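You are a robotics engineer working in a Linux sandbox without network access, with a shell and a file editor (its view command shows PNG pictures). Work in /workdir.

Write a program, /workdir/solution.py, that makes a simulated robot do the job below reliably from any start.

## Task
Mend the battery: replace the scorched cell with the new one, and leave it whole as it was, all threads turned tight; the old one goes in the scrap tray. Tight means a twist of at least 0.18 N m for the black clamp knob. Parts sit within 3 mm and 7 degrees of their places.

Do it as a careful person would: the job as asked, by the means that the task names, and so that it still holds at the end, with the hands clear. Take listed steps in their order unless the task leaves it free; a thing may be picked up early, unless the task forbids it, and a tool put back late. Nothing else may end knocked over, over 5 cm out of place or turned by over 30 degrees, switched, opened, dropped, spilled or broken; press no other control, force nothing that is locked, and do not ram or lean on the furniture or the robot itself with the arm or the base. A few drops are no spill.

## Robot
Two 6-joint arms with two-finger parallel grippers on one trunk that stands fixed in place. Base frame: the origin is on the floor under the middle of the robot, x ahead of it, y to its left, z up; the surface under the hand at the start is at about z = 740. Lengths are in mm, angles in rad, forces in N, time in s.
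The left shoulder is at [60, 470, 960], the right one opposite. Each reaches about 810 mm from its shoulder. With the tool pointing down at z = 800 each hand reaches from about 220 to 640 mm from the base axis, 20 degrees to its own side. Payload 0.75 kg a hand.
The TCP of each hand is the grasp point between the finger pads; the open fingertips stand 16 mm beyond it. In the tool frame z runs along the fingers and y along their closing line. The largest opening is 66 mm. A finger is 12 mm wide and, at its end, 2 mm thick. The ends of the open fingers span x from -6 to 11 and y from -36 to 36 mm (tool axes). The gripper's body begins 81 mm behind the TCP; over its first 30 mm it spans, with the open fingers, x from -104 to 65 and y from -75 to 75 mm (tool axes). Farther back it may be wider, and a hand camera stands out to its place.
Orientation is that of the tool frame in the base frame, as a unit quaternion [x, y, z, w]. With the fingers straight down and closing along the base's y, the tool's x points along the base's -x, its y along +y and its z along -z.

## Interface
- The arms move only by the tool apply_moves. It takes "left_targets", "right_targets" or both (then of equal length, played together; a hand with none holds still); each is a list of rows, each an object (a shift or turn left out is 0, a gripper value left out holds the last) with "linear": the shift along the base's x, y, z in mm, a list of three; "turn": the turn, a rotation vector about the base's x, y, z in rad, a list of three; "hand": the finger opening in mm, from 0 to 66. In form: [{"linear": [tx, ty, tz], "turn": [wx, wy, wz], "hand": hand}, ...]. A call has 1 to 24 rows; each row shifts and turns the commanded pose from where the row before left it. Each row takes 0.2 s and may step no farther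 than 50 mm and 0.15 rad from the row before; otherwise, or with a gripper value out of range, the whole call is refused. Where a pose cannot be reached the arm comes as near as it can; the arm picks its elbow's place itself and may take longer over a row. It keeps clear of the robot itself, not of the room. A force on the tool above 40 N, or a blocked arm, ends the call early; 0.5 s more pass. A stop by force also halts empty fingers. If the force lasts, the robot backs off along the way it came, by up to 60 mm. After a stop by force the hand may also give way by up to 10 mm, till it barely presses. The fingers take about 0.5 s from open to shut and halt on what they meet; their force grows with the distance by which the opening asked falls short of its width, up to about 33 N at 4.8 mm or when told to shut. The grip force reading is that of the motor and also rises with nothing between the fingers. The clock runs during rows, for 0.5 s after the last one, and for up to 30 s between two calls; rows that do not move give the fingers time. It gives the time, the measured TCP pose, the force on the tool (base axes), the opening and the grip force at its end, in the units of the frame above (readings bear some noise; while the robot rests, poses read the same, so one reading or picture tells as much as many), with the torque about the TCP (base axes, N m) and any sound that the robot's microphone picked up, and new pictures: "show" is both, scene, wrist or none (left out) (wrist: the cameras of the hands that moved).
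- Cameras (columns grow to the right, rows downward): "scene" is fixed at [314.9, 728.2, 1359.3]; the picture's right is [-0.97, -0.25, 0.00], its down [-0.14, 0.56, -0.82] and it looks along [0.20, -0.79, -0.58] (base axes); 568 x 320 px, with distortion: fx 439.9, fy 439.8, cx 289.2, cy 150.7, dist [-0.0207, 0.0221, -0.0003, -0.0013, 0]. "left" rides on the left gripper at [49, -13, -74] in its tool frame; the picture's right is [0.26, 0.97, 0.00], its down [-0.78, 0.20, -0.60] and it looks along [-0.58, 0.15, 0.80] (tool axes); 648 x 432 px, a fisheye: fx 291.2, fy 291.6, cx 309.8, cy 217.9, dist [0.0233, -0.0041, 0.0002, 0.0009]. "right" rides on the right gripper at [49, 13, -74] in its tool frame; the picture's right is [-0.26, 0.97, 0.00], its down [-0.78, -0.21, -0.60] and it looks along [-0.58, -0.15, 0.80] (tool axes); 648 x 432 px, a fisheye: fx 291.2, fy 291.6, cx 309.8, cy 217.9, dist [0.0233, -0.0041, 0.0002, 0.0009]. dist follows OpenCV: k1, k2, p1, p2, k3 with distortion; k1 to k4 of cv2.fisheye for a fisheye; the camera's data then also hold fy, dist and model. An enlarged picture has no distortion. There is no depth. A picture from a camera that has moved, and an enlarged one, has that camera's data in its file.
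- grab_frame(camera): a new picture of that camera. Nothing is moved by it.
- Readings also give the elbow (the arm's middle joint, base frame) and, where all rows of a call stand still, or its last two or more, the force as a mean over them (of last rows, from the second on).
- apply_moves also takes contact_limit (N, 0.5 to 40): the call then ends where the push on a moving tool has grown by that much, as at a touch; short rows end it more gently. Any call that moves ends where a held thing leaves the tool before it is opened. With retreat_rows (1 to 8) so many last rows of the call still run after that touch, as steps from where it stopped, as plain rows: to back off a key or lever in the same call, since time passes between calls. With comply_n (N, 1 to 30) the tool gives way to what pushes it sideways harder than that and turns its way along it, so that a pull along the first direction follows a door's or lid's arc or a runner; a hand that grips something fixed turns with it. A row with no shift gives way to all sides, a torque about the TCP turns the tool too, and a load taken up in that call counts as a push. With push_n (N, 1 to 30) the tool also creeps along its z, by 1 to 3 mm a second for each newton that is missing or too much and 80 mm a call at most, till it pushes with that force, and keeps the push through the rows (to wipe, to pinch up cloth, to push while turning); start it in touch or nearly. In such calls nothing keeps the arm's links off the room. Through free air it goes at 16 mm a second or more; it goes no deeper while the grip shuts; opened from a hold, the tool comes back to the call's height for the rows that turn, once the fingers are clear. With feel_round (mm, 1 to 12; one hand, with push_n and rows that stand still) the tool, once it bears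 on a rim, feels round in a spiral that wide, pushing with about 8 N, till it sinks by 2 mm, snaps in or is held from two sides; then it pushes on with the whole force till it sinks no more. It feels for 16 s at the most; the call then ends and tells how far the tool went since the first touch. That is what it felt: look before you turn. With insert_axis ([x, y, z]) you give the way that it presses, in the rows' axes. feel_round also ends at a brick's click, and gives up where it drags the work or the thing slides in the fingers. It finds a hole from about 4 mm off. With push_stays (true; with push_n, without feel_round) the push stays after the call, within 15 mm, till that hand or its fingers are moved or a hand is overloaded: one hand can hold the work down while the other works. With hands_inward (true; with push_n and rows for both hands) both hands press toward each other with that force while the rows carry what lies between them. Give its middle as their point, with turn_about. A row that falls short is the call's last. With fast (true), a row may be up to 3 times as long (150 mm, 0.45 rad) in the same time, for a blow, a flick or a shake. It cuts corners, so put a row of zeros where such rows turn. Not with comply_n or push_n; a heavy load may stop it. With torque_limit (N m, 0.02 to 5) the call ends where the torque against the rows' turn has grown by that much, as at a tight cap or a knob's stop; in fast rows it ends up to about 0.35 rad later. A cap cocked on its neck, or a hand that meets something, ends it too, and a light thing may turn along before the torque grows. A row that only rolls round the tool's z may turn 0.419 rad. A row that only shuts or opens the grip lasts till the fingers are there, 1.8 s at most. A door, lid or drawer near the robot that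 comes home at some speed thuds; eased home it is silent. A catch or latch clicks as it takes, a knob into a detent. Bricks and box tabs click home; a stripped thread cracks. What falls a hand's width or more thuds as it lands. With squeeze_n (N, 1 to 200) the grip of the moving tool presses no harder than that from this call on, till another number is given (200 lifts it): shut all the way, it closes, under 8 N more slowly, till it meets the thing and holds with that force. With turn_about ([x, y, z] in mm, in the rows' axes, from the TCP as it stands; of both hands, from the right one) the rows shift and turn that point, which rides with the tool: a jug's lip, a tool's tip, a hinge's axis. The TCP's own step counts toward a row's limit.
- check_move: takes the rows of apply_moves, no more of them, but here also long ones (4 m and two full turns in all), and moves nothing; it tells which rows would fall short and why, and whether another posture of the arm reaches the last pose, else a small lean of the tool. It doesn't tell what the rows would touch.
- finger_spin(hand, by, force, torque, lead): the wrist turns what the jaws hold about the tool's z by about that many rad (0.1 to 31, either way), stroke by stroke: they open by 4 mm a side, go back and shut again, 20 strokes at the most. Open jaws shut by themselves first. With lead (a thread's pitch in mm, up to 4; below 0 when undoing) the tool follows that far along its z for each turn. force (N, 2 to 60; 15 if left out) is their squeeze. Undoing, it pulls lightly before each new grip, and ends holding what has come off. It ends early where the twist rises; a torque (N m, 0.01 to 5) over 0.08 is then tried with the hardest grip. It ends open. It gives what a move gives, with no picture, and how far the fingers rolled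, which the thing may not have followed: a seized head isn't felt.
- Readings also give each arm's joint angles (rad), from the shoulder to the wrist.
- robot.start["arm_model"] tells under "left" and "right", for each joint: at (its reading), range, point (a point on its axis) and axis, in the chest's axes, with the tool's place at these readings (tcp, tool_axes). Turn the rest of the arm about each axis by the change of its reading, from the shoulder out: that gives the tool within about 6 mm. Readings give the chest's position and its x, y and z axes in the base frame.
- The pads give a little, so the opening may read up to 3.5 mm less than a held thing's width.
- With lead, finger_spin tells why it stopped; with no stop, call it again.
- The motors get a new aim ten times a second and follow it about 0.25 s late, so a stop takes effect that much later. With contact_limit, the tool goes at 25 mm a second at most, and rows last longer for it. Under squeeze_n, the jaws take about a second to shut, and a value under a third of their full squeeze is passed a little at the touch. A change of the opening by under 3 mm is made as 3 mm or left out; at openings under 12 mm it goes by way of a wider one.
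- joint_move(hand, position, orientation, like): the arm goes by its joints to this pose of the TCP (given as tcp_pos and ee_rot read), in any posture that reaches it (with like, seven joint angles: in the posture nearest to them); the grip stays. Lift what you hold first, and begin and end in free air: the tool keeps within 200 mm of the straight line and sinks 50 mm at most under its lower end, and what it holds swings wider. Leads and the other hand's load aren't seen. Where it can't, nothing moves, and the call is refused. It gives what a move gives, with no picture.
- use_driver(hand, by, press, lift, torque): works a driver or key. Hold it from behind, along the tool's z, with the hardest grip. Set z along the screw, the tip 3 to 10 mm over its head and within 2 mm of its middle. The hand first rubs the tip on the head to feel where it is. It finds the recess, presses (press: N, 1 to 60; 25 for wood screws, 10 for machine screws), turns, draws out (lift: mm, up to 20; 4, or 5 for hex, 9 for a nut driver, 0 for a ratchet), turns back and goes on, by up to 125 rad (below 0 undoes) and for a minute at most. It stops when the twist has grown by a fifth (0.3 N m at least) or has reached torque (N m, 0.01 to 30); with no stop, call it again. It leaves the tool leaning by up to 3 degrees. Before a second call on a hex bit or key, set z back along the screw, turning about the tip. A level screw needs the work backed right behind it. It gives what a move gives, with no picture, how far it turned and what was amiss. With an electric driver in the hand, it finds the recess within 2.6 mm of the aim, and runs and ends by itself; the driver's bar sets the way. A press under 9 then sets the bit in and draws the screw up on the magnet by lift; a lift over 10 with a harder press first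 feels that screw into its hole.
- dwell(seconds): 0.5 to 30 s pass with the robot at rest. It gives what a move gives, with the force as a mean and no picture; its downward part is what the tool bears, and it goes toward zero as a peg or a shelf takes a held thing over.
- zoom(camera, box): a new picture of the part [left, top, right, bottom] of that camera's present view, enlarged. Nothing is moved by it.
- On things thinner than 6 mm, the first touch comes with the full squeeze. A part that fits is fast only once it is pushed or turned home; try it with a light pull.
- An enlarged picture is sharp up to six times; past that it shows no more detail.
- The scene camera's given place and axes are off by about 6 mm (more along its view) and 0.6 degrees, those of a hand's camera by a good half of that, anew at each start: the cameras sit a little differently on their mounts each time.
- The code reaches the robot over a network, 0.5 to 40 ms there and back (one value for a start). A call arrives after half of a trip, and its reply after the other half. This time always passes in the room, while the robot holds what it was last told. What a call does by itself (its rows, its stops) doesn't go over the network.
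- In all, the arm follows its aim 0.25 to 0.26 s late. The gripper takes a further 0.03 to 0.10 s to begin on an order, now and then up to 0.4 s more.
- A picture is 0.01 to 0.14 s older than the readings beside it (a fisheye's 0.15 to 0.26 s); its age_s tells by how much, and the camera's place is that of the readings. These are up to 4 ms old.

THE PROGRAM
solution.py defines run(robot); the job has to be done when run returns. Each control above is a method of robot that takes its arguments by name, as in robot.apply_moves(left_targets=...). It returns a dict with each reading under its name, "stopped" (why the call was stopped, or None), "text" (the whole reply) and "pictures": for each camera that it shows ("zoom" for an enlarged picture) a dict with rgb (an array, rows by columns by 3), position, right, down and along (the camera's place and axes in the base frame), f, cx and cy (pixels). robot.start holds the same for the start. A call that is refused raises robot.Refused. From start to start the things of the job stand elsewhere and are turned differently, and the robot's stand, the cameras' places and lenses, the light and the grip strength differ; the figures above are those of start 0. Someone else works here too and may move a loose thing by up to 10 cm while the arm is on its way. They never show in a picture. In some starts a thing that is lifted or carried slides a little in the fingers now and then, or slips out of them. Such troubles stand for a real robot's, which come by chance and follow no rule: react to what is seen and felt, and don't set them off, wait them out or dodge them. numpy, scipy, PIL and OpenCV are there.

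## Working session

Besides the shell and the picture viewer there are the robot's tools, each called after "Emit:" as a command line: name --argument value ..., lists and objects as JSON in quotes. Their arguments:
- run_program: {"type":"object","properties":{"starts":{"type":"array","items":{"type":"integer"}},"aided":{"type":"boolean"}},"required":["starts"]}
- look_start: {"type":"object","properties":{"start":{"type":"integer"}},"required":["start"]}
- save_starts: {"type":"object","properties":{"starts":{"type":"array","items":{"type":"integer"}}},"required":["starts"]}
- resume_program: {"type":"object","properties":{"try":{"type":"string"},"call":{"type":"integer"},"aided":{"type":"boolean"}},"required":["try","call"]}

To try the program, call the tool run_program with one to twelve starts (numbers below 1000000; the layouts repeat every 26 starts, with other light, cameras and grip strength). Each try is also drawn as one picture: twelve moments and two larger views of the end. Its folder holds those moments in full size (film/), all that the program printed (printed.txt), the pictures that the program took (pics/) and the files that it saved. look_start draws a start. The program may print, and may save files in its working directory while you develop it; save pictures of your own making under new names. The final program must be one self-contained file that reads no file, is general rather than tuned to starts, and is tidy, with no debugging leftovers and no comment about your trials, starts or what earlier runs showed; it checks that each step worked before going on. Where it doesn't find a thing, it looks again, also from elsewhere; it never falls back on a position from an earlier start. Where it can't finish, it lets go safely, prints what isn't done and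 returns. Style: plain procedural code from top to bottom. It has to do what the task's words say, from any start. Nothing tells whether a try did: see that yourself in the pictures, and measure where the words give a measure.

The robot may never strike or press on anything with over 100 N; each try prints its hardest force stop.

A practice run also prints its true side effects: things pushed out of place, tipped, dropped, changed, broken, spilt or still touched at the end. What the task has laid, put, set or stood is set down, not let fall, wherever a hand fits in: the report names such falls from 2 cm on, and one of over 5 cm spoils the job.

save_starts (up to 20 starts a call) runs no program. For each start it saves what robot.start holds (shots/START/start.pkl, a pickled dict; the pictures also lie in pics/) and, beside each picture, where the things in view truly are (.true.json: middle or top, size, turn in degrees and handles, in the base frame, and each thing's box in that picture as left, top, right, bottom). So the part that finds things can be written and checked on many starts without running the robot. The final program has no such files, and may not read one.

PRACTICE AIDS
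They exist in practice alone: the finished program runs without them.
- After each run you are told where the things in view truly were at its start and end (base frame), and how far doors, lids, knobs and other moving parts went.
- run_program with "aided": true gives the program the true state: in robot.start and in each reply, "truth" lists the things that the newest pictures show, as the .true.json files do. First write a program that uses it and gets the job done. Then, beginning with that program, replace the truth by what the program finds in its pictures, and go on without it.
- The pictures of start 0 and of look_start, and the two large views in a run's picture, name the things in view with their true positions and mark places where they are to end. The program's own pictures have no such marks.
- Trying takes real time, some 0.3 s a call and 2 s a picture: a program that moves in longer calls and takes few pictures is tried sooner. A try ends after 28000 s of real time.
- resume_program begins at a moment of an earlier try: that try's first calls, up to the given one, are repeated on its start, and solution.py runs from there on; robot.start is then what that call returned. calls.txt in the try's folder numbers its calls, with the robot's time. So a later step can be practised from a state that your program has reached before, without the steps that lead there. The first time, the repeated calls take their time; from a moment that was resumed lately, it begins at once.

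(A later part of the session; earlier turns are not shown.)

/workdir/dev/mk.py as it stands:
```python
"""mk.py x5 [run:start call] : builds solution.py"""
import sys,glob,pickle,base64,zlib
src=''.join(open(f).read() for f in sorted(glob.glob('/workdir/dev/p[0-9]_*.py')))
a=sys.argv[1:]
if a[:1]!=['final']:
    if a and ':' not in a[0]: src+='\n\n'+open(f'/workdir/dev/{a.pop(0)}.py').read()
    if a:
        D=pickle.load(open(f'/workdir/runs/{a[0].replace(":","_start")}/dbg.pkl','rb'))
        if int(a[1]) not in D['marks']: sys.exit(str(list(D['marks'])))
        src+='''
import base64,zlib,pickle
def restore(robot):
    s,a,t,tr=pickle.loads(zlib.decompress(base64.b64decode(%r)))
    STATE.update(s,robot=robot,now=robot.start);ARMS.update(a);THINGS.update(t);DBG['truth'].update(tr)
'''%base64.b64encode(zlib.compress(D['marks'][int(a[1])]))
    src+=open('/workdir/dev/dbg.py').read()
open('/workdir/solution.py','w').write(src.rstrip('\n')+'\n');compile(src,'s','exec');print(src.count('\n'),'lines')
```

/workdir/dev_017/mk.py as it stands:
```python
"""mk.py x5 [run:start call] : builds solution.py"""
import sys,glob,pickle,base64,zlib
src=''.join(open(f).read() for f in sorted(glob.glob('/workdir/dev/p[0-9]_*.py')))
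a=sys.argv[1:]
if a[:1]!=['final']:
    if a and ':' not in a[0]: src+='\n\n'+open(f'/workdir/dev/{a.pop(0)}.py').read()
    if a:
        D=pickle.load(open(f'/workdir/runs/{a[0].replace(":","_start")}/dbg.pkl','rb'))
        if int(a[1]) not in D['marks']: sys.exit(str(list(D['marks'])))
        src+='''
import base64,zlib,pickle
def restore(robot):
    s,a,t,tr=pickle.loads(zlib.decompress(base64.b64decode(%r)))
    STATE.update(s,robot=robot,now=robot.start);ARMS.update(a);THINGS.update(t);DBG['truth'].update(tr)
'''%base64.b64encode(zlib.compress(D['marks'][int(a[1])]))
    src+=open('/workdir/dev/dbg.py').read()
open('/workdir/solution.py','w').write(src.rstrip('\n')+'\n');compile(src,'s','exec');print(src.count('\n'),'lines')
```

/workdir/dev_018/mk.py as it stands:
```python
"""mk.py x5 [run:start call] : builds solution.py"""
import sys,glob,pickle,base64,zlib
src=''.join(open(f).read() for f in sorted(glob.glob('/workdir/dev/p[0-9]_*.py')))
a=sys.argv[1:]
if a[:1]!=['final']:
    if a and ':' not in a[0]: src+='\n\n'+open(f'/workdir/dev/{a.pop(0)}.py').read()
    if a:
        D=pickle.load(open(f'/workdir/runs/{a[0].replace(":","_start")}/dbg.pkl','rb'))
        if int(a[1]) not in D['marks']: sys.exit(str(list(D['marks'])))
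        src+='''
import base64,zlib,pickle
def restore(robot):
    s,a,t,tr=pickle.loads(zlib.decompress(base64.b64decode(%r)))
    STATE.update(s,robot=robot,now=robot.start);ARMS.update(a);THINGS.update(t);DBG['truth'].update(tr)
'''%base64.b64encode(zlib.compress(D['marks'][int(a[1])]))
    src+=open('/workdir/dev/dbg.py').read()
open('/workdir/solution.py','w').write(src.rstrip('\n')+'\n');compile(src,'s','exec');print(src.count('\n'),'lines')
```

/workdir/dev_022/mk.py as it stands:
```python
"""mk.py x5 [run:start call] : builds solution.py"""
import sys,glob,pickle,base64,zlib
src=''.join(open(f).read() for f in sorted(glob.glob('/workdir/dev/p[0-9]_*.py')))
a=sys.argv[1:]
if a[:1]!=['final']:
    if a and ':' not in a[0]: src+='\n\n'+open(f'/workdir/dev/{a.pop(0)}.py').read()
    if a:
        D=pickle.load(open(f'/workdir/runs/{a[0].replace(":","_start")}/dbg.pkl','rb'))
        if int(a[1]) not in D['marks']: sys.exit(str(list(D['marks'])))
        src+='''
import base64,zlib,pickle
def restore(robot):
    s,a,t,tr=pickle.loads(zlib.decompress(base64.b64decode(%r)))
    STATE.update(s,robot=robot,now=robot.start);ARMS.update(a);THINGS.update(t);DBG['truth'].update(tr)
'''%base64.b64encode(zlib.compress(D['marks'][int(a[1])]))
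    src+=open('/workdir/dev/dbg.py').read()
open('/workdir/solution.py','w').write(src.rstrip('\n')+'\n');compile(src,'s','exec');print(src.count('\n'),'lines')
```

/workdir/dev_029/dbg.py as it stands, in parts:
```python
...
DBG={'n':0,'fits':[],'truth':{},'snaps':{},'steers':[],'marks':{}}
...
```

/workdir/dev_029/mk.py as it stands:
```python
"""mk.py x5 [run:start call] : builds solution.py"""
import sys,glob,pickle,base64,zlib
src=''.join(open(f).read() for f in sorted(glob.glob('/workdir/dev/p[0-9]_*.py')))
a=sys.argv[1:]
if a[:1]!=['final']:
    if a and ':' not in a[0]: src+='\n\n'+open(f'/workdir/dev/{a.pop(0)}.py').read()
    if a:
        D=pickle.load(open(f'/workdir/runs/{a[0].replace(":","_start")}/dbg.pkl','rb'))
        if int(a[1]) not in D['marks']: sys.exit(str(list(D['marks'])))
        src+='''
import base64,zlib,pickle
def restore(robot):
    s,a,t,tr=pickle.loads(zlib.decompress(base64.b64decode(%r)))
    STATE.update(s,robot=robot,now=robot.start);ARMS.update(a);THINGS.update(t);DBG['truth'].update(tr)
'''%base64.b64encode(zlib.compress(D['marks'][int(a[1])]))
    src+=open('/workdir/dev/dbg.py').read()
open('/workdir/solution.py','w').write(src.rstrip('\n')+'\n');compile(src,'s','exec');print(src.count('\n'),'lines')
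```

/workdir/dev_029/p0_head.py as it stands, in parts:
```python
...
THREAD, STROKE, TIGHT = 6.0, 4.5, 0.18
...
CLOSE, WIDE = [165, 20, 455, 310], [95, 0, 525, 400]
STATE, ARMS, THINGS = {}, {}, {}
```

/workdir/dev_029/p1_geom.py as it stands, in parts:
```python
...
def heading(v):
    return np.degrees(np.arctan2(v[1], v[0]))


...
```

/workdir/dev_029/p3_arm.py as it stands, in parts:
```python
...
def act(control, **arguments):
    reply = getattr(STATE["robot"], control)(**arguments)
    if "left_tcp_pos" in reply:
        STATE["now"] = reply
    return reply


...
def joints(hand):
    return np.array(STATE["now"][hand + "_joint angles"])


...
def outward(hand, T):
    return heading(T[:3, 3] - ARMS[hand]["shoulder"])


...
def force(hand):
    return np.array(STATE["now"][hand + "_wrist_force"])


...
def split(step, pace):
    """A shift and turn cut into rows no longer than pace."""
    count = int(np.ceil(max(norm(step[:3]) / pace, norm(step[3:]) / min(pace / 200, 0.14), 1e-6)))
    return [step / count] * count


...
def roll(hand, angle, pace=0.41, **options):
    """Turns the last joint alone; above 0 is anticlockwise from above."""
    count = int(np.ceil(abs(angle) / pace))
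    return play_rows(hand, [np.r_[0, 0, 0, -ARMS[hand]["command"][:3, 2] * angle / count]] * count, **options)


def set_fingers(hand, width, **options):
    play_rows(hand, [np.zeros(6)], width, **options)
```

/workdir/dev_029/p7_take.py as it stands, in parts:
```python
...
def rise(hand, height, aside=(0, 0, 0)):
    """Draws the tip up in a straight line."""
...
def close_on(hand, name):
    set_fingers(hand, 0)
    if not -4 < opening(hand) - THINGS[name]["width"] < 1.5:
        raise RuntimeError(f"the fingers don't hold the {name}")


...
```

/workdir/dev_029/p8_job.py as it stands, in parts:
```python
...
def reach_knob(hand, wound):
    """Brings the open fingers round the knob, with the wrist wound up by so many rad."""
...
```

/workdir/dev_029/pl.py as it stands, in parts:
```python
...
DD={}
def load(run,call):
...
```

```bash
cd /workdir && W=260 dev/lg 031:74 'fake slip' 70 '^       st|^     fit|^     error|^  sight_battery|go_exactly|knob_height|^  stroke'| cut -c1-230; grep -h 'out of reach' runs/03[01]_start*/printed.txt | cut -c1-200 | head -30
```

```text
!! fake slip knob 121 [1. -2. 115.]
Mishap: the knob has slipped out of the fingers.
>> recover ['left', 'knob'] call 123 t 176.2 real 266
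 rise [40] 124+1 -> [5.6 -6.9 188.6] ax [2.9 -3.2] yaw -46.8 F [8.1, -7.5, -0.6] Mz 0.06 w 7.9 lead [1 -61 34 1 -23 4]
 travel [66] 125+2 -> [-15.3 15.8 139.8] ax [9.9 -9.9] yaw -45.7 F [3.7, -4.4, -2.2] Mz -0.01 w 66.0 lead [0 -34 -10 -1 4 -5]
 is_seated ['knob'] 127+2 -> True [-15.1 15.9 139.7] ax [9.7 -9.9] yaw -45.8 F [3.7, -4.4, -2.2] Mz -0.01 w 66.0 lead [0 -34 -10 -1 4 -5]
>> remove_knob ['left'] call 129 t 182.4 real 275
 travel [39] 129+1 -> [1.4 2.8 152.7] ax [0.2 0. ] yaw -173.7 F [-8.6, 9.4, -1.2] Mz 0.07 w 38.9 lead [-4 -13 -12 -2 -4 6]
 close_on ['knob'] 134+1 -> [0.6 -0.4 110.4] ax [-0.1 -0.2] yaw -174.8 F [6.2, -7.8, 8.0] Mz 0.07 w 26.4 lead [5 -6 -14 -2 7 9]
 roll [4.5, 0.41] 135+1 -> [-1.4 -5.7 110.2] ax [-0.1 -0.7] yaw 81.0 F [-1.8, 0.4, 2.5] Mz -0.25 w 21.4 lead [12 -13 0 4 8 -20]
 rise [4] 137+1 -> [3. 0.8 114. ] ax [-0.3 -0.2] yaw 82.5 F [4.2, -4.8, 0.4] Mz 0.0 w 39.3 lead [0 -31 -2 1 -2 -5]
 roll [-4.5] 138+1 -> [3. 2. 113.6] ax [-0.3 0.1] yaw -174.2 F [0.2, -0.8, -1.1] Mz 0.07 w 39.3 lead [0 -31 -3 -3 -5 15]
 close_on ['knob'] 142+1 -> [0.5 -0.3 112.3] ax [-0.4 -0.3] yaw -174.5 F [-0.7, -0.4, -0.5] Mz 0.03 w 26.1 lead [4 -25 -13 -1 -3 2]
 roll [4.5, 0.41] 143+1 -> [2.6 -2.3 115.4] ax [0.1 -0.9] yaw 82.9 F [-0.8, 0.6, -0.1] Mz -0.1 w 26.1 lead [3 -23 -6 0 1 -5]
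 roll [-4.5] 145+1 -> [1.7 -1. 114.6] ax [-0.1 -0.5] yaw -173.8 F [-6.3, 6.6, -1.2] Mz 0.08 w 38.9 lead [3 -24 -7 -1 -4 15]
>> lift_knob ['left'] call 147 t 212.6 real 312
 close_on ['knob'] 150+1 -> [0.8 0.1 112.5] ax [-0.3 -0. ] yaw -175.0 F [-4.8, 3.6, 0.0] Mz 0.08 w 26.1 lead [4 -14 -21 2 9 8]
 roll [2.25] 151+1 -> [-1.9 2.3 114.2] ax [-1. 0.9] yaw -47.9 F [-0.3, 0.3, 7.4] Mz -0.51 w 23.8 lead [5 -18 -8 -1 -20 -23]
Mishap: the fingers don't hold the knob.
>> recover ['left', 'knob'] call 153 t 220.9 real 320
 rise [40] 154+1 -> [4.8 -3.5 162.8] ax [1.4 -1.8] yaw -46.8 F [-2.0, 1.5, -1.8] Mz -0.06 w 31.7 lead [3 -40 -7 2 -6 0]
>> remove_knob ['left'] call 155 t 225.1 real 323
 travel [39] 155+1 -> [1.7 0.3 153.7] ax [0.8 -0.8] yaw -173.7 F [-1.0, 1.9, 0.3] Mz 0.05 w 38.9 lead [-3 -20 -5 0 1 8]
 close_on ['knob'] 161+1 -> [0.2 -0.3 113.2] ax [-0.4 0.4] yaw -174.8 F [2.3, -3.0, -0.1] Mz 0.07 w 26.1 lead [5 -32 0 1 4 7]
 # 163 apply_moves stopped in row 11 (left hand): the held thing left the tool; the commanded pose is now the measured one []
Mishap: the left arm was stopped: stopped in row 11 (left hand): the held thing left the tool; the commanded pose is now the measured one.
>> recover ['left', 'knob'] call 163 t 239.6 real 343
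 rise [40] 164+1 -> [-11.3 -10.5 151.9] ax [-0.4 -0.7] yaw 80.2 F [-0.8, 0.8, -3.6] Mz 0.07 w 7.9 lead [3 -43 39 0 -24 2]
>> remove_knob ['left'] call 165 t 243.2 real 348
 # 166 apply_moves None ['left hand out of reach, approached as far as the arm can: row 18 (row 18: the arm is stretched; short by 3.0 mm and 0.122 rad)']
Mishap: the left arm can't get there.
>> recover ['left', 'knob'] call 166 t 247.4 real 351
>> remove_knob ['left'] call 167 t 248.3 real 352
 # 168 apply_moves None ['left hand out of reach, approached as far as the arm can: row 18 (row 18: the arm is stretched; short by 2.0 mm and 0.122 rad)']
Mishap: the left arm can't get there.
>> leave ['left'] call 168 t 252.5 real 354
>> leave ['right'] call 172 t 260.2 real 360
Not done: taking the knob off; taking the lid off; putting the scorched cell in the scrap tray; putting the new cell in; putting the lid on; screwing the knob tight; making sure that the scorched cell is still in the tray.
   # 166 apply_moves None ['left hand out of reach, approached as far as the arm can: row 18 (row 18: the arm is stretched; short by 3.0 mm and 0.122 rad)']
   # 168 apply_moves None ['left hand out of reach, approached as far as the arm can: row 18 (row 18: the arm is stretched; short by 2.0 mm and 0.122 rad)']
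   # 162 apply_moves None ['left hand out of reach, approached as far as the arm can: row 18 (row 18: the arm is stretched; short by 3.0 mm and 0.14 rad)']
Mishap: the new cell is out of reach.
Mishap: the new cell is out of reach.
   # 128 apply_moves None ['left hand out of reach, approached as far as the arm can: row 17 (row 17: the arm is stretched; short by 3.0 mm and 0.14 rad)']
Mishap: the lid is out of reach.
```

```bash
cd /workdir && grep -E '^ *(16[3-9])\b' runs/031_start74/calls.txt | cut -c1-1500; cat dev/pl.py
```

```text
163 239.6 s apply_moves
164 240.5 s apply_moves
165 243.2 s apply_moves
166 247.4 s apply_moves
167 248.3 s apply_moves
168 252.5 s apply_moves
169 253.4 s apply_moves
import pickle,glob,sys
exec(''.join(open(f).read() for f in sorted(glob.glob('/workdir/dev/p[0-9]_*.py'))))
np.set_printoptions(precision=2,suppress=True,linewidth=200)
DD={}
def load(run,call):
    if run not in DD: DD[run]=pickle.load(open(f'/workdir/runs/{run.replace(":","_start")}/dbg.pkl','rb'))
    s,a,t,tr=pickle.loads(DD[run]['marks'][call]);STATE.update(s);ARMS.update(a);THINGS.update(t);return tr
def parts(hand,name,T,heights):
    c=carry(T, [(x, y, z) for x, z in ((-104, -81), (65, -74)) for y in (-75, 75)])[:, 2].min() - TABLE
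    axes, pivots = posture(hand, above(T,30))
    a=np.arccos(np.clip([axes[3] @ axes[5], axes[4] @ axes[2], axes[4] @ T[:3, 1]], -1, 1))
    return f"{hand} yaw {wrap(heading(T[:3,1])-90-outward(hand,T)):.0f} eff {effort(hand,name,T,heights):.2f} awk {awkward(hand,above(T,30)):.2f} bend/fore/roll {a} far {norm(pivots[3]-pivots[0]):.0f} room {(carry(T, hand_points(66))[:, ::2] - STAND).max(1).min():.0f} crowd {crowded(T,heights,THINGS[name]['open']):.2f} clear {c:.0f}"
def draw(H):
    im=cv2.applyColorMap(np.clip((H-TABLE)*2.5,0,255).astype(np.uint8),cv2.COLORMAP_VIRIDIS)[::-1,::-1]
    cv2.imwrite('/workdir/pics/m.png',cv2.resize(im,None,fx=3,fy=3,interpolation=0))
```

```bash
cd /workdir && sed -n '/#.163 apply/,$p' runs/031_start74/printed.txt | grep -v '^$' | head -30 | cut -c1-220; cd dev; python3 - <<'E'
from pl import *
for c in (163,165,166,167,168):
    load('031:74',c);a=ARMS['left'];T=a['command']
    print(c,a['sure'],T[:3,3],heading(T[:3,1])-90-outward('left',T),norm(T[:3,3]-a['links'][2]*T[:3,2]-a['shoulder'])-a['links'][:2].sum(),a['links'])
D=DD['031:74']
for s in D['steers']:
    if s['n']>160: print(s['n'],s['q'],s['r1'][:3,3],heading(s['r1'][:3,1])-90-outward('left',s['r1']))
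E
```

```text
   # 163 apply_moves stopped in row 11 (left hand): the held thing left the tool; the commanded pose is now the measured one []
Mishap: the left arm was stopped: stopped in row 11 (left hand): the held thing left the tool; the commanded pose is now the measured one.
>> recover ['left', 'knob'] call 163 t 239.6 real 343
       st 165 T [ 0.  0. 40.] [-0.  -1.9 -0. ] > [ 1.3 -2.2  4.8] lead [  3 -43  39   0 -24   2] slack [  3 -15  -8] Fz -3.6
  rise [40] 164+1 ->  [-11.3 -10.5 151.9] ax [-0.4 -0.7] yaw 80.2 F [-0.8, 0.8, -3.6] Mz 0.07 w 7.9 lead [  3 -43  39   0 -24   2]
>> remove_knob ['left'] call 165 t 243.2 real 348
   # 166 apply_moves None ['left hand out of reach, approached as far as the arm can: row 18 (row 18: the arm is stretched; short by 3.0 mm and 0.122 rad)']
Mishap: the left arm can't get there.
>> recover ['left', 'knob'] call 166 t 247.4 real 351
>> remove_knob ['left'] call 167 t 248.3 real 352
   # 168 apply_moves None ['left hand out of reach, approached as far as the arm can: row 18 (row 18: the arm is stretched; short by 2.0 mm and 0.122 rad)']
Mishap: the left arm can't get there.
>> leave ['left'] call 168 t 252.5 real 354
>> leave ['right'] call 172 t 260.2 real 360
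Not done: taking the knob off; taking the lid off; putting the scorched cell in the scrap tray; putting the new cell in; putting the lid on; screwing the knob tight; making sure that the scorched cell is still in the tra
163 False [460.4  44.4 855.2] 123.40556431879581 -10.814706329796536 [305.85 300.03 199.75]
165 False [461.1  43.5 903.4] 123.36412450401069 -9.001919248499803 [305.85 300.03 199.75]
166 False [463.9  43.9 902.4] 3.5503414560136406 -0.17641925627390265 [305.85 300.03 199.75]
167 False [463.9  43.9 902.4] 3.5503414560136406 -0.17641925627390265 [305.85 300.03 199.75]
168 False [470.1  51.8 911.6] -117.54359580050934 -0.3585650776720968 [305.85 300.03 199.75]
161 [ 0.81  1.03  0.    0.58 -0.04  1.54 -2.31] [470.5  52.9 851.7] -133.15547680447108
165 [ 0.83  1.    0.    0.51 -0.03  1.63  2.16] [459.2  42.7 890.2] 123.52645889750531
```

```bash
cd /workdir && cat > dev/x11.py <<'E'
def tell(h,what):
    act('zoom',camera=h,box=CLOSE);tr=DBG['truth'];t=tr['black clamp knob'];c=tr['battery case']
    print('!!',what,t['centre'],t['yaw'],t['tilt'],'case',c['centre'],c['yaw'],c['tilt'],'| j',round(np.degrees(joints(h)[6])),'Mz',STATE['now'][h+'_moment'][2],'Fz',force(h)[2])
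def run(robot):
    restore(robot);h='left'
    reach_knob(h,-STROKE/2);close_on(h,'knob');tell(h,'closed')
    roll(h,0.3);tell(h,'ccw')
    rise(h,7);tell(h,'up')
    for cw in (0.0,0.05,0.1,0.2,0.3,0.4,0.4):
        set_fingers(h,39);tell(h,'open')
        reach_knob(h,0);close_on(h,'knob');tell(h,'closed')
        if cw: roll(h,-cw);tell(h,f'cw {cw}')
        roll(h,cw+0.3);tell(h,'ccw')
        rise(h,7);tell(h,'up')
E
python3 dev/mk.py x11 031:79 156
```

```text
1892 lines
```

Emit:
resume_program --try "031_start79" --call 156 --aided true

```text
start 79: the program ran to its end; ended at 279 s after 53 calls; force stops 0; side effects: none; picture: runs/033_start79/film.png
truly, at the start (base frame, mm): green cell middle [484.0, 69.0, 782.0], turned -90.0 degrees; green cell middle [456.0, 69.0, 782.0], turned -90.0 degrees; new cell middle [426.0, 220.0, 772.0], turned -28.0 degrees; blue contact lid middle [470.0, 55.0, 817.0], turned -90.0 degrees; black clamp knob middle [470.0, 55.0, 832.0], turned -90.0 degrees; scorched cell middle [456.0, 41.0, 782.0], turned -90.0 degrees; scrap top [396.0, -99.0, 744.0], turned -107.0 degrees; scrap tray middle [396.0, -99.0, 754.0], turned -107.0 degrees; cell stand middle [490.0, 195.0, 750.0], turned -90.0 degrees; battery case middle [470.0, 55.0, 790.0], turned -90.0 degrees; blue blade fuse middle [468.0, 376.0, 758.0], turned -90.0 degrees; green terminal plug middle [520.0, 376.0, 757.0], turned -90.0 degrees; red blade fuse middle [468.0, 428.0, 758.0], turned -90.0 degrees; leaflet middle [661.0, 73.0, 873.0], turned -97.0 degrees; brass contact ring middle [520.0, -270.0, 744.0], turned -90.0 degrees
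truly, at the end (base frame, mm): green cell middle [484.0, 69.0, 782.0], turned -89.0 degrees; green cell middle [484.0, 41.0, 782.0], turned -90.0 degrees; green cell middle [456.0, 69.0, 782.0], turned -90.0 degrees; new cell middle [426.0, 220.0, 772.0], turned -28.0 degrees; blue contact lid middle [470.0, 55.0, 817.0], turned -90.0 degrees; black clamp knob middle [493.0, 42.0, 838.0], turned 47.0 degrees; scorched cell middle [456.0, 41.0, 782.0], turned -90.0 degrees; scrap top [396.0, -99.0, 744.0], turned -107.0 degrees; battery case middle [470.0, 55.0, 790.0], turned -90.0 degrees; cell stand middle [490.0, 195.0, 750.0], turned -90.0 degrees; leaflet middle [661.0, 73.0, 873.0], turned -97.0 degrees; scrap tray middle [396.0, -99.0, 754.0], turned -107.0 degrees; ball bearing middle [485.0, -335.0, 745.0], turned -90.0 degrees; blue blade fuse middle [468.0, 376.0, 758.0], turned -90.0 degrees; green terminal plug middle [520.0, 376.0, 757.0], turned -90.0 degrees; ball bearing middle [485.0, -405.0, 745.0], turned -90.0 degrees
```

```bash
cd /workdir && grep -A12 '^!! Trace' runs/033_start79/printed.txt; grep '^!!' runs/033_start79/printed.txt | sed 's/  */ /g;s/\.0\b//g' | cut -c1-250
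```

```text
!! Traceback (most recent call last):
  File "solution.py", line 1888, in run
    try: _run(robot)
         ~~~~^^^^^^^
  File "solution.py", line 1811, in run
    reach_knob(h,0);close_on(h,'knob');tell(h,'closed')
    ~~~~~~~~~~^^^^^
  File "solution.py", line 1474, in reach_knob
    knob_height(hand)
    ~~~~~~~~~~~^^^^^^
  File "solution.py", line 1865, in g
    r=f(*a,**k)
  File "solution.py", line 1456, in knob_height
!! closed [470, 55, 838] 97 0 case [470, 55, 791] -90 0 | j -130 Mz 0.04 Fz 1.5
!! ccw [470, 56, 838] 100 0 case [470, 55, 791] -89 0 | j -114 Mz -0.38 Fz 0.3
!! up [471, 55, 849] 99 1 case [470, 55, 790] -90 0 | j -113 Mz -0.07 Fz -0.8
!! open [470, 55, 838] 97 0 case [470, 55, 790] -90 0 | j -113 Mz -0.06 Fz -1.7
!! closed [470, 55, 838] 97 0 case [470, 55, 791] -90 0 | j -1 Mz 0.06 Fz 0.3
!! ccw [470, 55, 838] 97 0 case [470, 55, 790] -89 0 | j 14 Mz -0.39 Fz 0.9
!! up [471, 53, 850] 97 0 case [470, 55, 790] -90 0 | j 15 Mz -0.02 Fz -1.7
!! open [470, 55, 838] 100 0 case [470, 55, 790] -90 0 | j 15 Mz -0.01 Fz -1
!! closed [470, 55, 838] 100 0 case [470, 55, 791] -90 0 | j -2 Mz 0.02 Fz -0.6
!! cw 0.05 [471, 55, 838] 98 0 case [470, 55, 791] -90 0 | j -4 Mz 0.1 Fz -0.2
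!! ccw [470, 55, 838] 101 0 case [470, 55, 791] -89 0 | j 14 Mz -0.35 Fz 2.9
!! up [472, 53, 849] 101 1 case [470, 55, 790] -90 0 | j 15 Mz -0.07 Fz -3.4
!! open [493, 42, 838] 47 90 case [470, 55, 790] -90 0 | j 15 Mz -0.04 Fz -2.3
!! Traceback (most recent call last):
```

```bash
cd /workdir && for f in runs/01[89]_start*/printed.txt; do echo -n "${f:5:12}: "; sed '/>> remove_lid/,$d' $f | grep -E '^  (lid_level|stroke|rise \[[0-9]\])' | awk '{printf "%s ", ($1=="lid_level")? $5 : substr($1,1,1)}'; echo; done; grep -n -A32 '^def remove_knob' runs/019_start56/solution.py
```

```text
018_start27/: s s s s s s s s s r 
018_start29/: s s s s s s s s s r 
018_start32/: s s s s s s s s s r 
018_start33/: s s s s s s s s s r 
018_start34/: s s s s s s s s r 
018_start37/: s s s s s s s s s r 
018_start38/: s s s s s s s s s r 
018_start39/: s s s s s s s s s r 
018_start41/: s s s s s s s s s r 
018_start42/: s s s s s s s s s r 
018_start44/: s s s s s s s s s r 
018_start45/: s s s s s s s s s r 
019_start37/: s s s s s s s s s r 
019_start39/: s s s s s s s s s r 
019_start46/: s s s s s s s s r 
019_start47/: s s s s s s s s s r 
019_start48/: s s s s s s s s s r 
019_start49/: s s s s s s s s r 
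019_start50/: s s s s s s s s s r 
019_start51/: s s s s s s s s s r 
019_start52/: s s s s s s s s s s r 
019_start54/: s s s s s s s s s r 
019_start56/: s s s s s s s s s s s r 
019_start57/: s s s s s s s s s s s r 
1264:def remove_knob(hand):
1265-    if THINGS["knob"]["seat"]:
1266-        strokes, spare = 0, 2
1267-        while spare:
1268-            if strokes == 18:
1269-                raise RuntimeError("the knob doesn't come loose")
1270-            stroke(hand, STROKE)
1271-            strokes, spare = strokes + 1, spare - (knob_height(hand) > THREAD - 0.7 or strokes > 11)
1272-        reach_knob(hand, -STROKE / 2)
1273-        close_on(hand, "knob")
1274-        roll(hand, STROKE / 2)
1275-        take(hand, "knob", standing(THINGS["knob"]["pose"][:3, 3], heading(tool(hand)[:3, 1]) - 90))
1276-        rise(hand, 7)
1277-        sight_battery(hand)
1278-        rise(hand, 15)
1279-    if ARMS[hand]["holds"]:
1280-        put_aside(hand, hand)
1281-
1282-
1283-def lid_pose(hand):
1284-    """The lid's place, turned to the side of the battery that suits the arm best."""
1285-    return at(0, 0, LID_SEAT, 90 * round((outward(hand, at(0, 0, 0)) - heading(at(0, 0, 0)[:3, 0])) / 91))
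1286-
1287-
1288-def remove_lid(hand):
1289-    if THINGS["lid"]["seat"]:
1290-        goal = lid_pose(hand) @ grasp("lid", 0)
1291-        travel(hand, above(goal, 45), THINGS["lid"]["open"])
1292-        sight_battery(hand)
1293-        go_exactly(hand, above(goal, 22), 2, 3)
1294-        sight_battery(hand)
1295-        go_exactly(hand, above(goal, 14), 1.2, 2)
1296-        go_exactly(hand, goal, 0.8, 1)
```

```bash
cd /workdir && python3 - <<'E'
import re,glob,numpy as np
for f in sorted(glob.glob('runs/0[123][0189]_start*/printed.txt')):
    E=[(np.array(a.split(),float),np.array(b.split(),float)) for a,b in re.findall(r'     error \[(.*?)\] \[(.*?)\]',open(f).read())]
    if len(E)<20: continue
    a=np.array([np.linalg.norm(e[1][:2]) for e in E]);d=np.array([np.linalg.norm(e[0]) for e in E])
    print(f[5:16],len(E),'max ang %.1f n>2.5: %d  max d %.1f'%(a.max(),(a>2.5).sum(),d.max()),end=' | ')
E
python3 - <<'E'
import pickle
for st in (82,79):
    D=pickle.load(open(f'/workdir/runs/031_start{st}/dbg.pkl','rb'));last=None;print()
    for n in sorted(D['snaps']):
        c=D['snaps'][n]['truth'].get('battery case')
        if c and c['tilt']!=last: print(n,c['tilt'],end='; ');last=c['tilt']
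E
grep '^>>' runs/031_start82/printed.txt | awk '{printf "%s %s; ", $2, $(NF-4)}'
```

```text
018_start27 28 max ang 3.9 n>2.5: 27  max d 13.7 | 018_start29 45 max ang 3.8 n>2.5: 40  max d 5.4 | 018_start32 45 max ang 3.5 n>2.5: 18  max d 3.8 | 018_start33 45 max ang 4.5 n>2.5: 3  max d 10.8 | 018_start34 47 max ang 4.2 n>2.5: 7  max d 6.4 | 018_start37 22 max ang 3.0 n>2.5: 11  max d 12.6 | 018_start38 48 max ang 2.8 n>2.5: 2  max d 4.2 | 018_start39 50 max ang 5.7 n>2.5: 48  max d 43.9 | 018_start41 49 max ang 2.3 n>2.5: 0  max d 6.4 | 018_start42 46 max ang 1.2 n>2.5: 0  max d 4.5 | 018_start44 46 max ang 1.8 n>2.5: 0  max d 2.9 | 018_start45 45 max ang 5.4 n>2.5: 45  max d 7.4 | 019_start37 44 max ang 1.2 n>2.5: 0  max d 2.6 | 019_start39 46 max ang 1.4 n>2.5: 0  max d 6.3 | 019_start46 25 max ang 4.3 n>2.5: 4  max d 20.2 | 019_start47 44 max ang 1.6 n>2.5: 0  max d 2.5 | 019_start48 45 max ang 1.9 n>2.5: 0  max d 3.5 | 019_start49 45 max ang 1.0 n>2.5: 0  max d 2.4 | 019_start50 44 max ang 1.2 n>2.5: 0  max d 2.8 | 019_start51 44 max ang 0.9 n>2.5: 0  max d 1.8 | 019_start52 45 max ang 1.1 n>2.5: 0  max d 2.5 | 019_start54 44 max ang 1.1 n>2.5: 0  max d 2.7 | 019_start56 50 max ang 1.1 n>2.5: 0  max d 5.0 | 019_start57 49 max ang 1.0 n>2.5: 0  max d 2.8 | 030_start60 56 max ang 1.0 n>2.5: 0  max d 3.8 | 030_start61 46 max ang 1.0 n>2.5: 0  max d 2.7 | 030_start62 46 max ang 1.0 n>2.5: 0  max d 2.0 | 030_start63 46 max ang 1.2 n>2.5: 0  max d 3.4 | 030_start64 48 max ang 1.6 n>2.5: 0  max d 2.8 | 030_start65 46 max ang 1.4 n>2.5: 0  max d 2.7 | 030_start66 50 max ang 1.3 n>2.5: 0  max d 3.2 | 030_start67 48 max ang 0.8 n>2.5: 0  max d 5.2 | 030_start68 48 max ang 1.2 n>2.5: 0  max d 2.7 | 030_start69 46 max ang 1.4 n>2.5: 0  max d 3.2 | 030_start70 48 max ang 1.0 n>2.5: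 0  max d 2.7 | 030_start71 47 max ang 1.4 n>2.5: 0  max d 2.7 | 031_start72 47 max ang 1.6 n>2.5: 0  max d 4.2 | 031_start73 46 max ang 0.7 n>2.5: 0  max d 1.7 | 031_start74 26 max ang 3.1 n>2.5: 1  max d 8.1 | 031_start75 47 max ang 1.9 n>2.5: 0  max d 3.4 | 031_start76 50 max ang 1.1 n>2.5: 0  max d 2.4 | 031_start77 54 max ang 1.0 n>2.5: 0  max d 2.6 | 031_start78 49 max ang 1.2 n>2.5: 0  max d 3.2 | 031_start79 40 max ang 9.2 n>2.5: 17  max d 20.9 | 031_start80 45 max ang 1.5 n>2.5: 0  max d 2.7 | 031_start81 47 max ang 0.9 n>2.5: 0  max d 2.4 | 031_start82 59 max ang 4.9 n>2.5: 5  max d 13.8 | 031_start83 22 max ang 0.8 n>2.5: 0  max d 1.9 | 
1 0; 132 7; 137 6; 147 5; 157 6; 169 0; 233 1; 241 0; 
1 0; 121 1; 123 0; 164 8; 178 9; 195 11; 202 9; 254 7; 262 8; 274 7; 277 6; 319 4; 323 0; find_battery 0; survey 9; remove_knob 24; lift_knob 121; recover 125; remove_knob 127; recover 128; remove_knob 129; lift_knob 157; fetch 171; put_aside 171; set_down 175; pick_up 184; put_aside 200; set_down 205; remove_lid 214; recover 236; remove_lid 242; fetch 258; put_aside 258; set_down 262; scrap_cell 271; remove_cell 271; find_scorched 271; fetch 290; set_down 297; fit_cell 307; fetch 307; pick_up 307; insert 324; fit_lid 350; fetch 350; pick_up 350; insert 369; tighten_knob 396; fit_knob 396; fetch 396; pick_up 396; insert 412; check_scrap 544; find 546; leave 550; leave 551; 
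```

```bash
cd /workdir && W=200 dev/lg 031:83 'fake slip' 75 '^       st|^     fit|^     error|^  sight_battery|go_exactly|knob_height|^  stroke'| sed 's/ F \[.*//' ; grep -m3 'battery \[[0-9]' runs/031_start83/printed.txt | tail -1
```

```text
!! fake slip lid 139 [-49. 23. 114.]
Mishap: the lid has slipped out of the fingers.
>> recover ['right', 'lid'] call 141 t 213.5 real 305
 rise [40] 142+1 -> [-47.7 24.7 176.2] ax [-0.1 -1. ] yaw 21.1
>> find ['right', 'lid'] call 143 t 217.0 real 308
 travel [66] 143+2 -> [-97.2 -28.3 161.6] ax [9.7 10.4] yaw 47.7
 spot ['lid'] 145+4 -> True [-97.2 -28.3 161.6] ax [9.7 10.4] yaw 47.7
 at [714.07 -202.81 768.85] -99 lean 90
>> remove_lid ['right'] call 149 t 220.1 real 320
>> fetch ['lid', 'right'] call 149 t 220.1 real 320
Mishap: the lid is out of reach.
>> recover ['right', 'lid'] call 149 t 220.1 real 320
>> find ['right', 'lid'] call 149 t 220.1 real 320
 travel [66] 149+1 -> [146.8 -158.6 165.6] ax [13.8 5.2] yaw 21.4
 spot ['lid'] 150+3 -> False [146.8 -158.6 165.6] ax [13.8 5.2] yaw 21.4
 travel [66] 153+1 -> [214.4 -221.8 166.4] ax [15. 16.1] yaw 70.6
 spot ['lid'] 154+3 -> False [214.4 -221.8 166.4] ax [15. 16.1] yaw 70.6
 travel [66] 157+1 -> [153.8 -69.1 164.9] ax [21.8 -2.4] yaw -28.3
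 spot ['lid'] 158+2 -> False [153.8 -69.1 164.9] ax [21.8 -2.4] yaw -28.3
 travel [66] 160+2 -> [295.5 -215.3 169.2] ax [35.2 22.8] yaw -237.4
 spot ['lid'] 162+3 -> False [295.5 -215.3 169.2] ax [35.2 22.8] yaw -237.4
 travel [66] 165+2 -> [218.6 -16.5 170.9] ax [41. 6.8] yaw -80.3
 spot ['lid'] 167+2 -> False [218.6 -16.5 170.9] ax [41. 6.8] yaw -80.3
 travel [66] 169+1 -> [-168.1 5.2 286.7] ax [18. 6.9] yaw 22.0
 spot ['lid'] 170+3 -> False [-168.1 5.2 286.7] ax [18. 6.9] yaw 22.0
 travel [66] 173+1 -> [-170.6 -196. 290.5] ax [19.3 5.1] yaw 14.3
 spot ['lid'] 174+3 -> True [-170.6 -196. 290.5] ax [19.3 5.1] yaw 14.3
 at [239.85 -94.6 767.93] -41 lean 90
>> remove_lid ['right'] call 177 t 271.6 real 396
>> fetch ['lid', 'right'] call 177 t 271.6 real 396
>> pick_up ['right', 'lid'] call 177 t 271.6 real 396
 lean 90 at [240. -95. 768.] tool yaw -15 tilt 40
 travel [66] 177+1 -> [-184. 38.8 84. ] ax [-24.3 -27.2] yaw 47.3
 close_on ['lid'] 186+1 -> [-211.1 14.9 34.6] ax [-24. -27.6] yaw 48.5
 rise [15] 187+1 -> [-222.7 0. 42.4] ax [38.5 42.5] yaw 47.8
>> put_aside ['right', 'right', 0] call 189 t 290.0 real 415
 travel [] 189+2 -> [35.8 -213.5 82.5] ax [-0.1 0.1] yaw -39.8
 travel [] 192+1 -> [35.9 -213.1 82.2] ax [-0.2 -0.1] yaw -40.0
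 travel [] 194+1 -> [36.5 -212.3 82.4] ax [-0.3 -0.2] yaw -39.9
 travel [] 196+1 -> [36. -212. 82.2] ax [-0.2 -0.1] yaw -40.2
 travel [] 198+1 -> [36.7 -211.6 82.5] ax [-0.2 -0.2] yaw -40.1
Mishap: there is no bare place for the lid.
>> recover ['right', 'lid'] call 200 t 305.8 real 442
 rise [40] 200+1 -> [38.4 -209.8 121.8] ax [-0.4 -0.2] yaw -39.6
>> remove_lid ['right'] call 201 t 309.0 real 446
>> fetch ['lid', 'right'] call 201 t 309.0 real 446
>> put_aside ['right', 'right', 0] call 201 t 309.0 real 446
 travel [] 201+1 -> [39.9 -208.5 86.7] ax [-1. -0.3] yaw -39.7
 travel [] 203+1 -> [39.1 -209.5 85.8] ax [-0.8 -0.1] yaw -39.8
 travel [] 205+1 -> [38.4 -209.5 84.3] ax [-0.9 -0.2] yaw -39.8
 travel [] 207+1 -> [37.4 -210.2 83.9] ax [-0.5 0. ] yaw -39.6
 travel [] 209+1 -> [36.8 -210.8 83.1] ax [-0.4 0.2] yaw -39.7
Mishap: there is no bare place for the lid.
>> recover ['right', 'lid'] call 211 t 319.2 real 467
 rise [40] 211+1 -> [40.1 -206.7 124.7] ax [-0.7 -0.5] yaw -39.6
>> remove_lid ['right'] call 212 t 322.5 real 470
>> fetch ['lid', 'right'] call 212 t 322.5 real 470
>> put_aside ['right', 'right', 0] call 212 t 322.5 real 470
 travel [] 212+1 -> [38.8 -209.2 86.2] ax [-0.9 -0.2] yaw -39.8
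 travel [] 214+1 -> [38.8 -209.1 86. ] ax [-0.9 -0.1] yaw -39.6
 travel [] 216+1 -> [38.2 -208.3 84.4] ax [-0.7 -0.4] yaw -39.6
 travel [] 218+1 -> [37.5 -209.1 84. ] ax [-0.6 -0.3] yaw -39.7
 travel [] 220+1 -> [37.2 -209.3 83.8] ax [-0.6 -0.2] yaw -39.9
Mishap: there is no bare place for the lid.
>> leave ['right'] call 222 t 333.1 real 490
 rise [40] 222+1 -> [41. -205.8 125.1] ax [-1. -0.7] yaw -39.4
>> put_aside ['right', 'right'] call 223 t 336.4 real 493
 travel [] 223+1 -> [38.7 -209. 85.2] ax [-0.8 -0. ] yaw -39.7
 travel [] 225+1 -> [38.9 -208.4 84.8] ax [-0.8 -0.3] yaw -39.7
 travel [] 227+1 -> [37.4 -209.4 83.6] ax [-0.4 0. ] yaw -39.6
 travel [] 229+1 -> [37.3 -209.7 83.7] ax [-0.4 0.1] yaw -39.8
 travel [] 231+1 -> [37.1 -209.9 83.5] ax [-0.3 0.1] yaw -39.6
Mishap: there is no bare place for the lid.
>> recover ['right'] call 233 t 346.9 real 514
 rise [40] 233+1 -> [40.9 -206.2 125.3] ax [-0.9 -0.6] yaw -39.7
     battery [462.05 -82.89 740.  ] 2.0 offsets [-0.   -0.08 -0.18  2.93  0.16  0.75]
```

View /workdir/runs/031_start83/film.png

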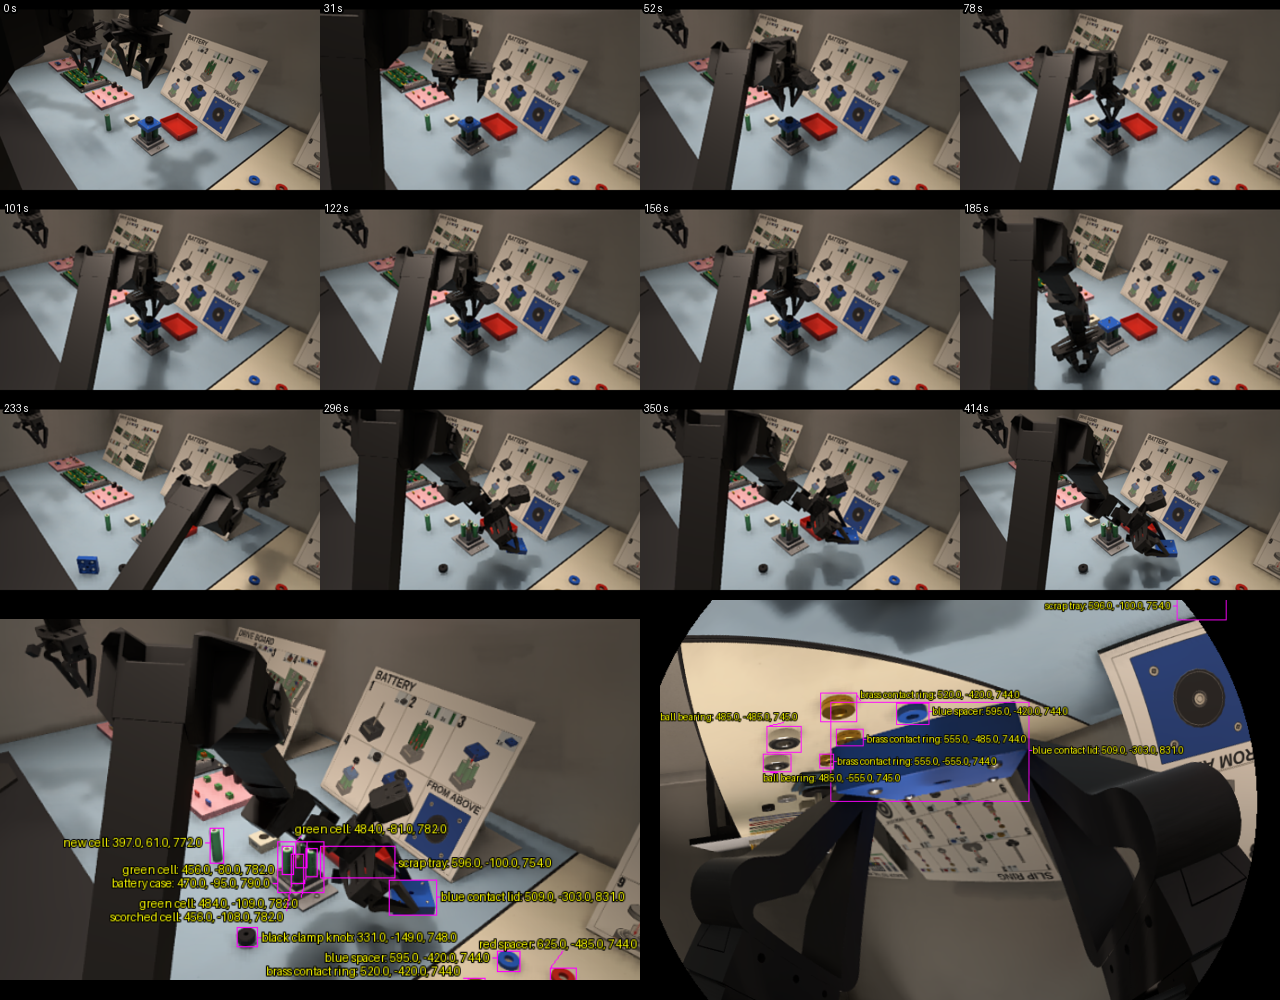

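```bash
cd /workdir && dev/sm2 031_start81 60; python3 - <<'E'
import pickle
D=pickle.load(open('/workdir/runs/031_start81/dbg.pkl','rb'));last=None
for n in sorted(D['snaps']):
    t=D['snaps'][n]['truth'].get('new cell')
    if t and (last is None or abs(t['centre'][0]-last[0])+abs(t['centre'][1]-last[1])>20): print(n,t['centre'],t['tilt']);last=t['centre']
print(D['snaps'][n]['truth']['battery case']['centre'])
E
```

```text
== 031_start81/printed.txt
!! plan {'new cell': 3, 'knob': 3}
 at [695.23 250.01 746.21] -26 lean 45
 at [468.68 -58.46 740. ] 85 lean 0
!! fake slip knob 129 [-111. 72. 105.]
Mishap: the knob has slipped out of the fingers.
>> recover ['left', 'knob'] call 131 t 194.1 real 269
>> find ['left', 'knob'] call 133 t 197.5 real 270
 at [331.42 158.57 755.04] -179 lean 180
 lean 180 at [331. 159. 755.] tool yaw -82 tilt 50
 lean 90 at [338. 239. 756.] tool yaw 118 tilt 40
 lean 0 at [411. 217. 742.] tool yaw 49 tilt 0
Mishap: the new cell is out of reach.
>> recover ['left', 'new cell'] call 273 t 407.2 real 528
>> find ['left', 'new cell'] call 275 t 411.0 real 530
 at [688.01 53.81 749.11] 160 lean 90
Mishap: the new cell is out of reach.
>> recover ['left', 'new cell'] call 279 t 415.1 real 542
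>> find ['left', 'new cell'] call 279 t 415.1 real 542
 at [325.37 51.72 739.61] 3 lean 0
 lean 0 at [325. 52. 740.] tool yaw 7 tilt 0
!! fake slip new cell 304 [-28. -28. 63.]
Mishap: the new cell has slipped out of the fingers.
>> recover ['left', 'new cell'] call 306 t 463.0 real 601
 not sighted new cell 311 0.53
>> find ['left', 'new cell'] call 311 t 471.7 real 608
 at [369.44 84.82 749.17] -88 lean 90
 lean 90 at [369. 85. 749.] tool yaw -129 tilt 10
 lean 90 at [303. -52. 750.] tool yaw 139 tilt 33
 lean 0 at [594. 210. 739.] tool yaw -65 tilt 0
 not sighted new cell 394 0.76
>> find ['left', 'new cell'] call 395 t 618.5 real 788
 at [595.36 210.69 802.94] 175 lean 180
 lean 180 at [595. 211. 803.] tool yaw -54 tilt 57
 lean 90 at [325. 301. 748.] tool yaw -58 tilt 33
 lean 0 at [352. 130. 741.] tool yaw 2 tilt 0
 lean 0 at [404. 275. 740.] tool yaw 1 tilt 0
 lean 0 at [353. 190. 741.] tool yaw -37 tilt 0
>> find ['left', 'tray'] call 651 t 1023.4 real 1304
 at [465.1 -61.55 740. ] 85 lean 0
The battery is mended.
1 [311.0, 48.0, 772.0] 0
303 [441.0, 75.0, 837.0] 0
311 [386.0, 81.0, 749.0] 90
350 [298.0, -22.0, 829.0] 91
379 [583.0, 201.0, 855.0] 178
420 [312.0, 264.0, 836.0] 90
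446 [340.0, 129.0, 853.0] 1
471 [441.0, 73.0, 839.0] 0
474 [459.0, 91.0, 814.0] 1
[470.0, 105.0, 790.0]
```

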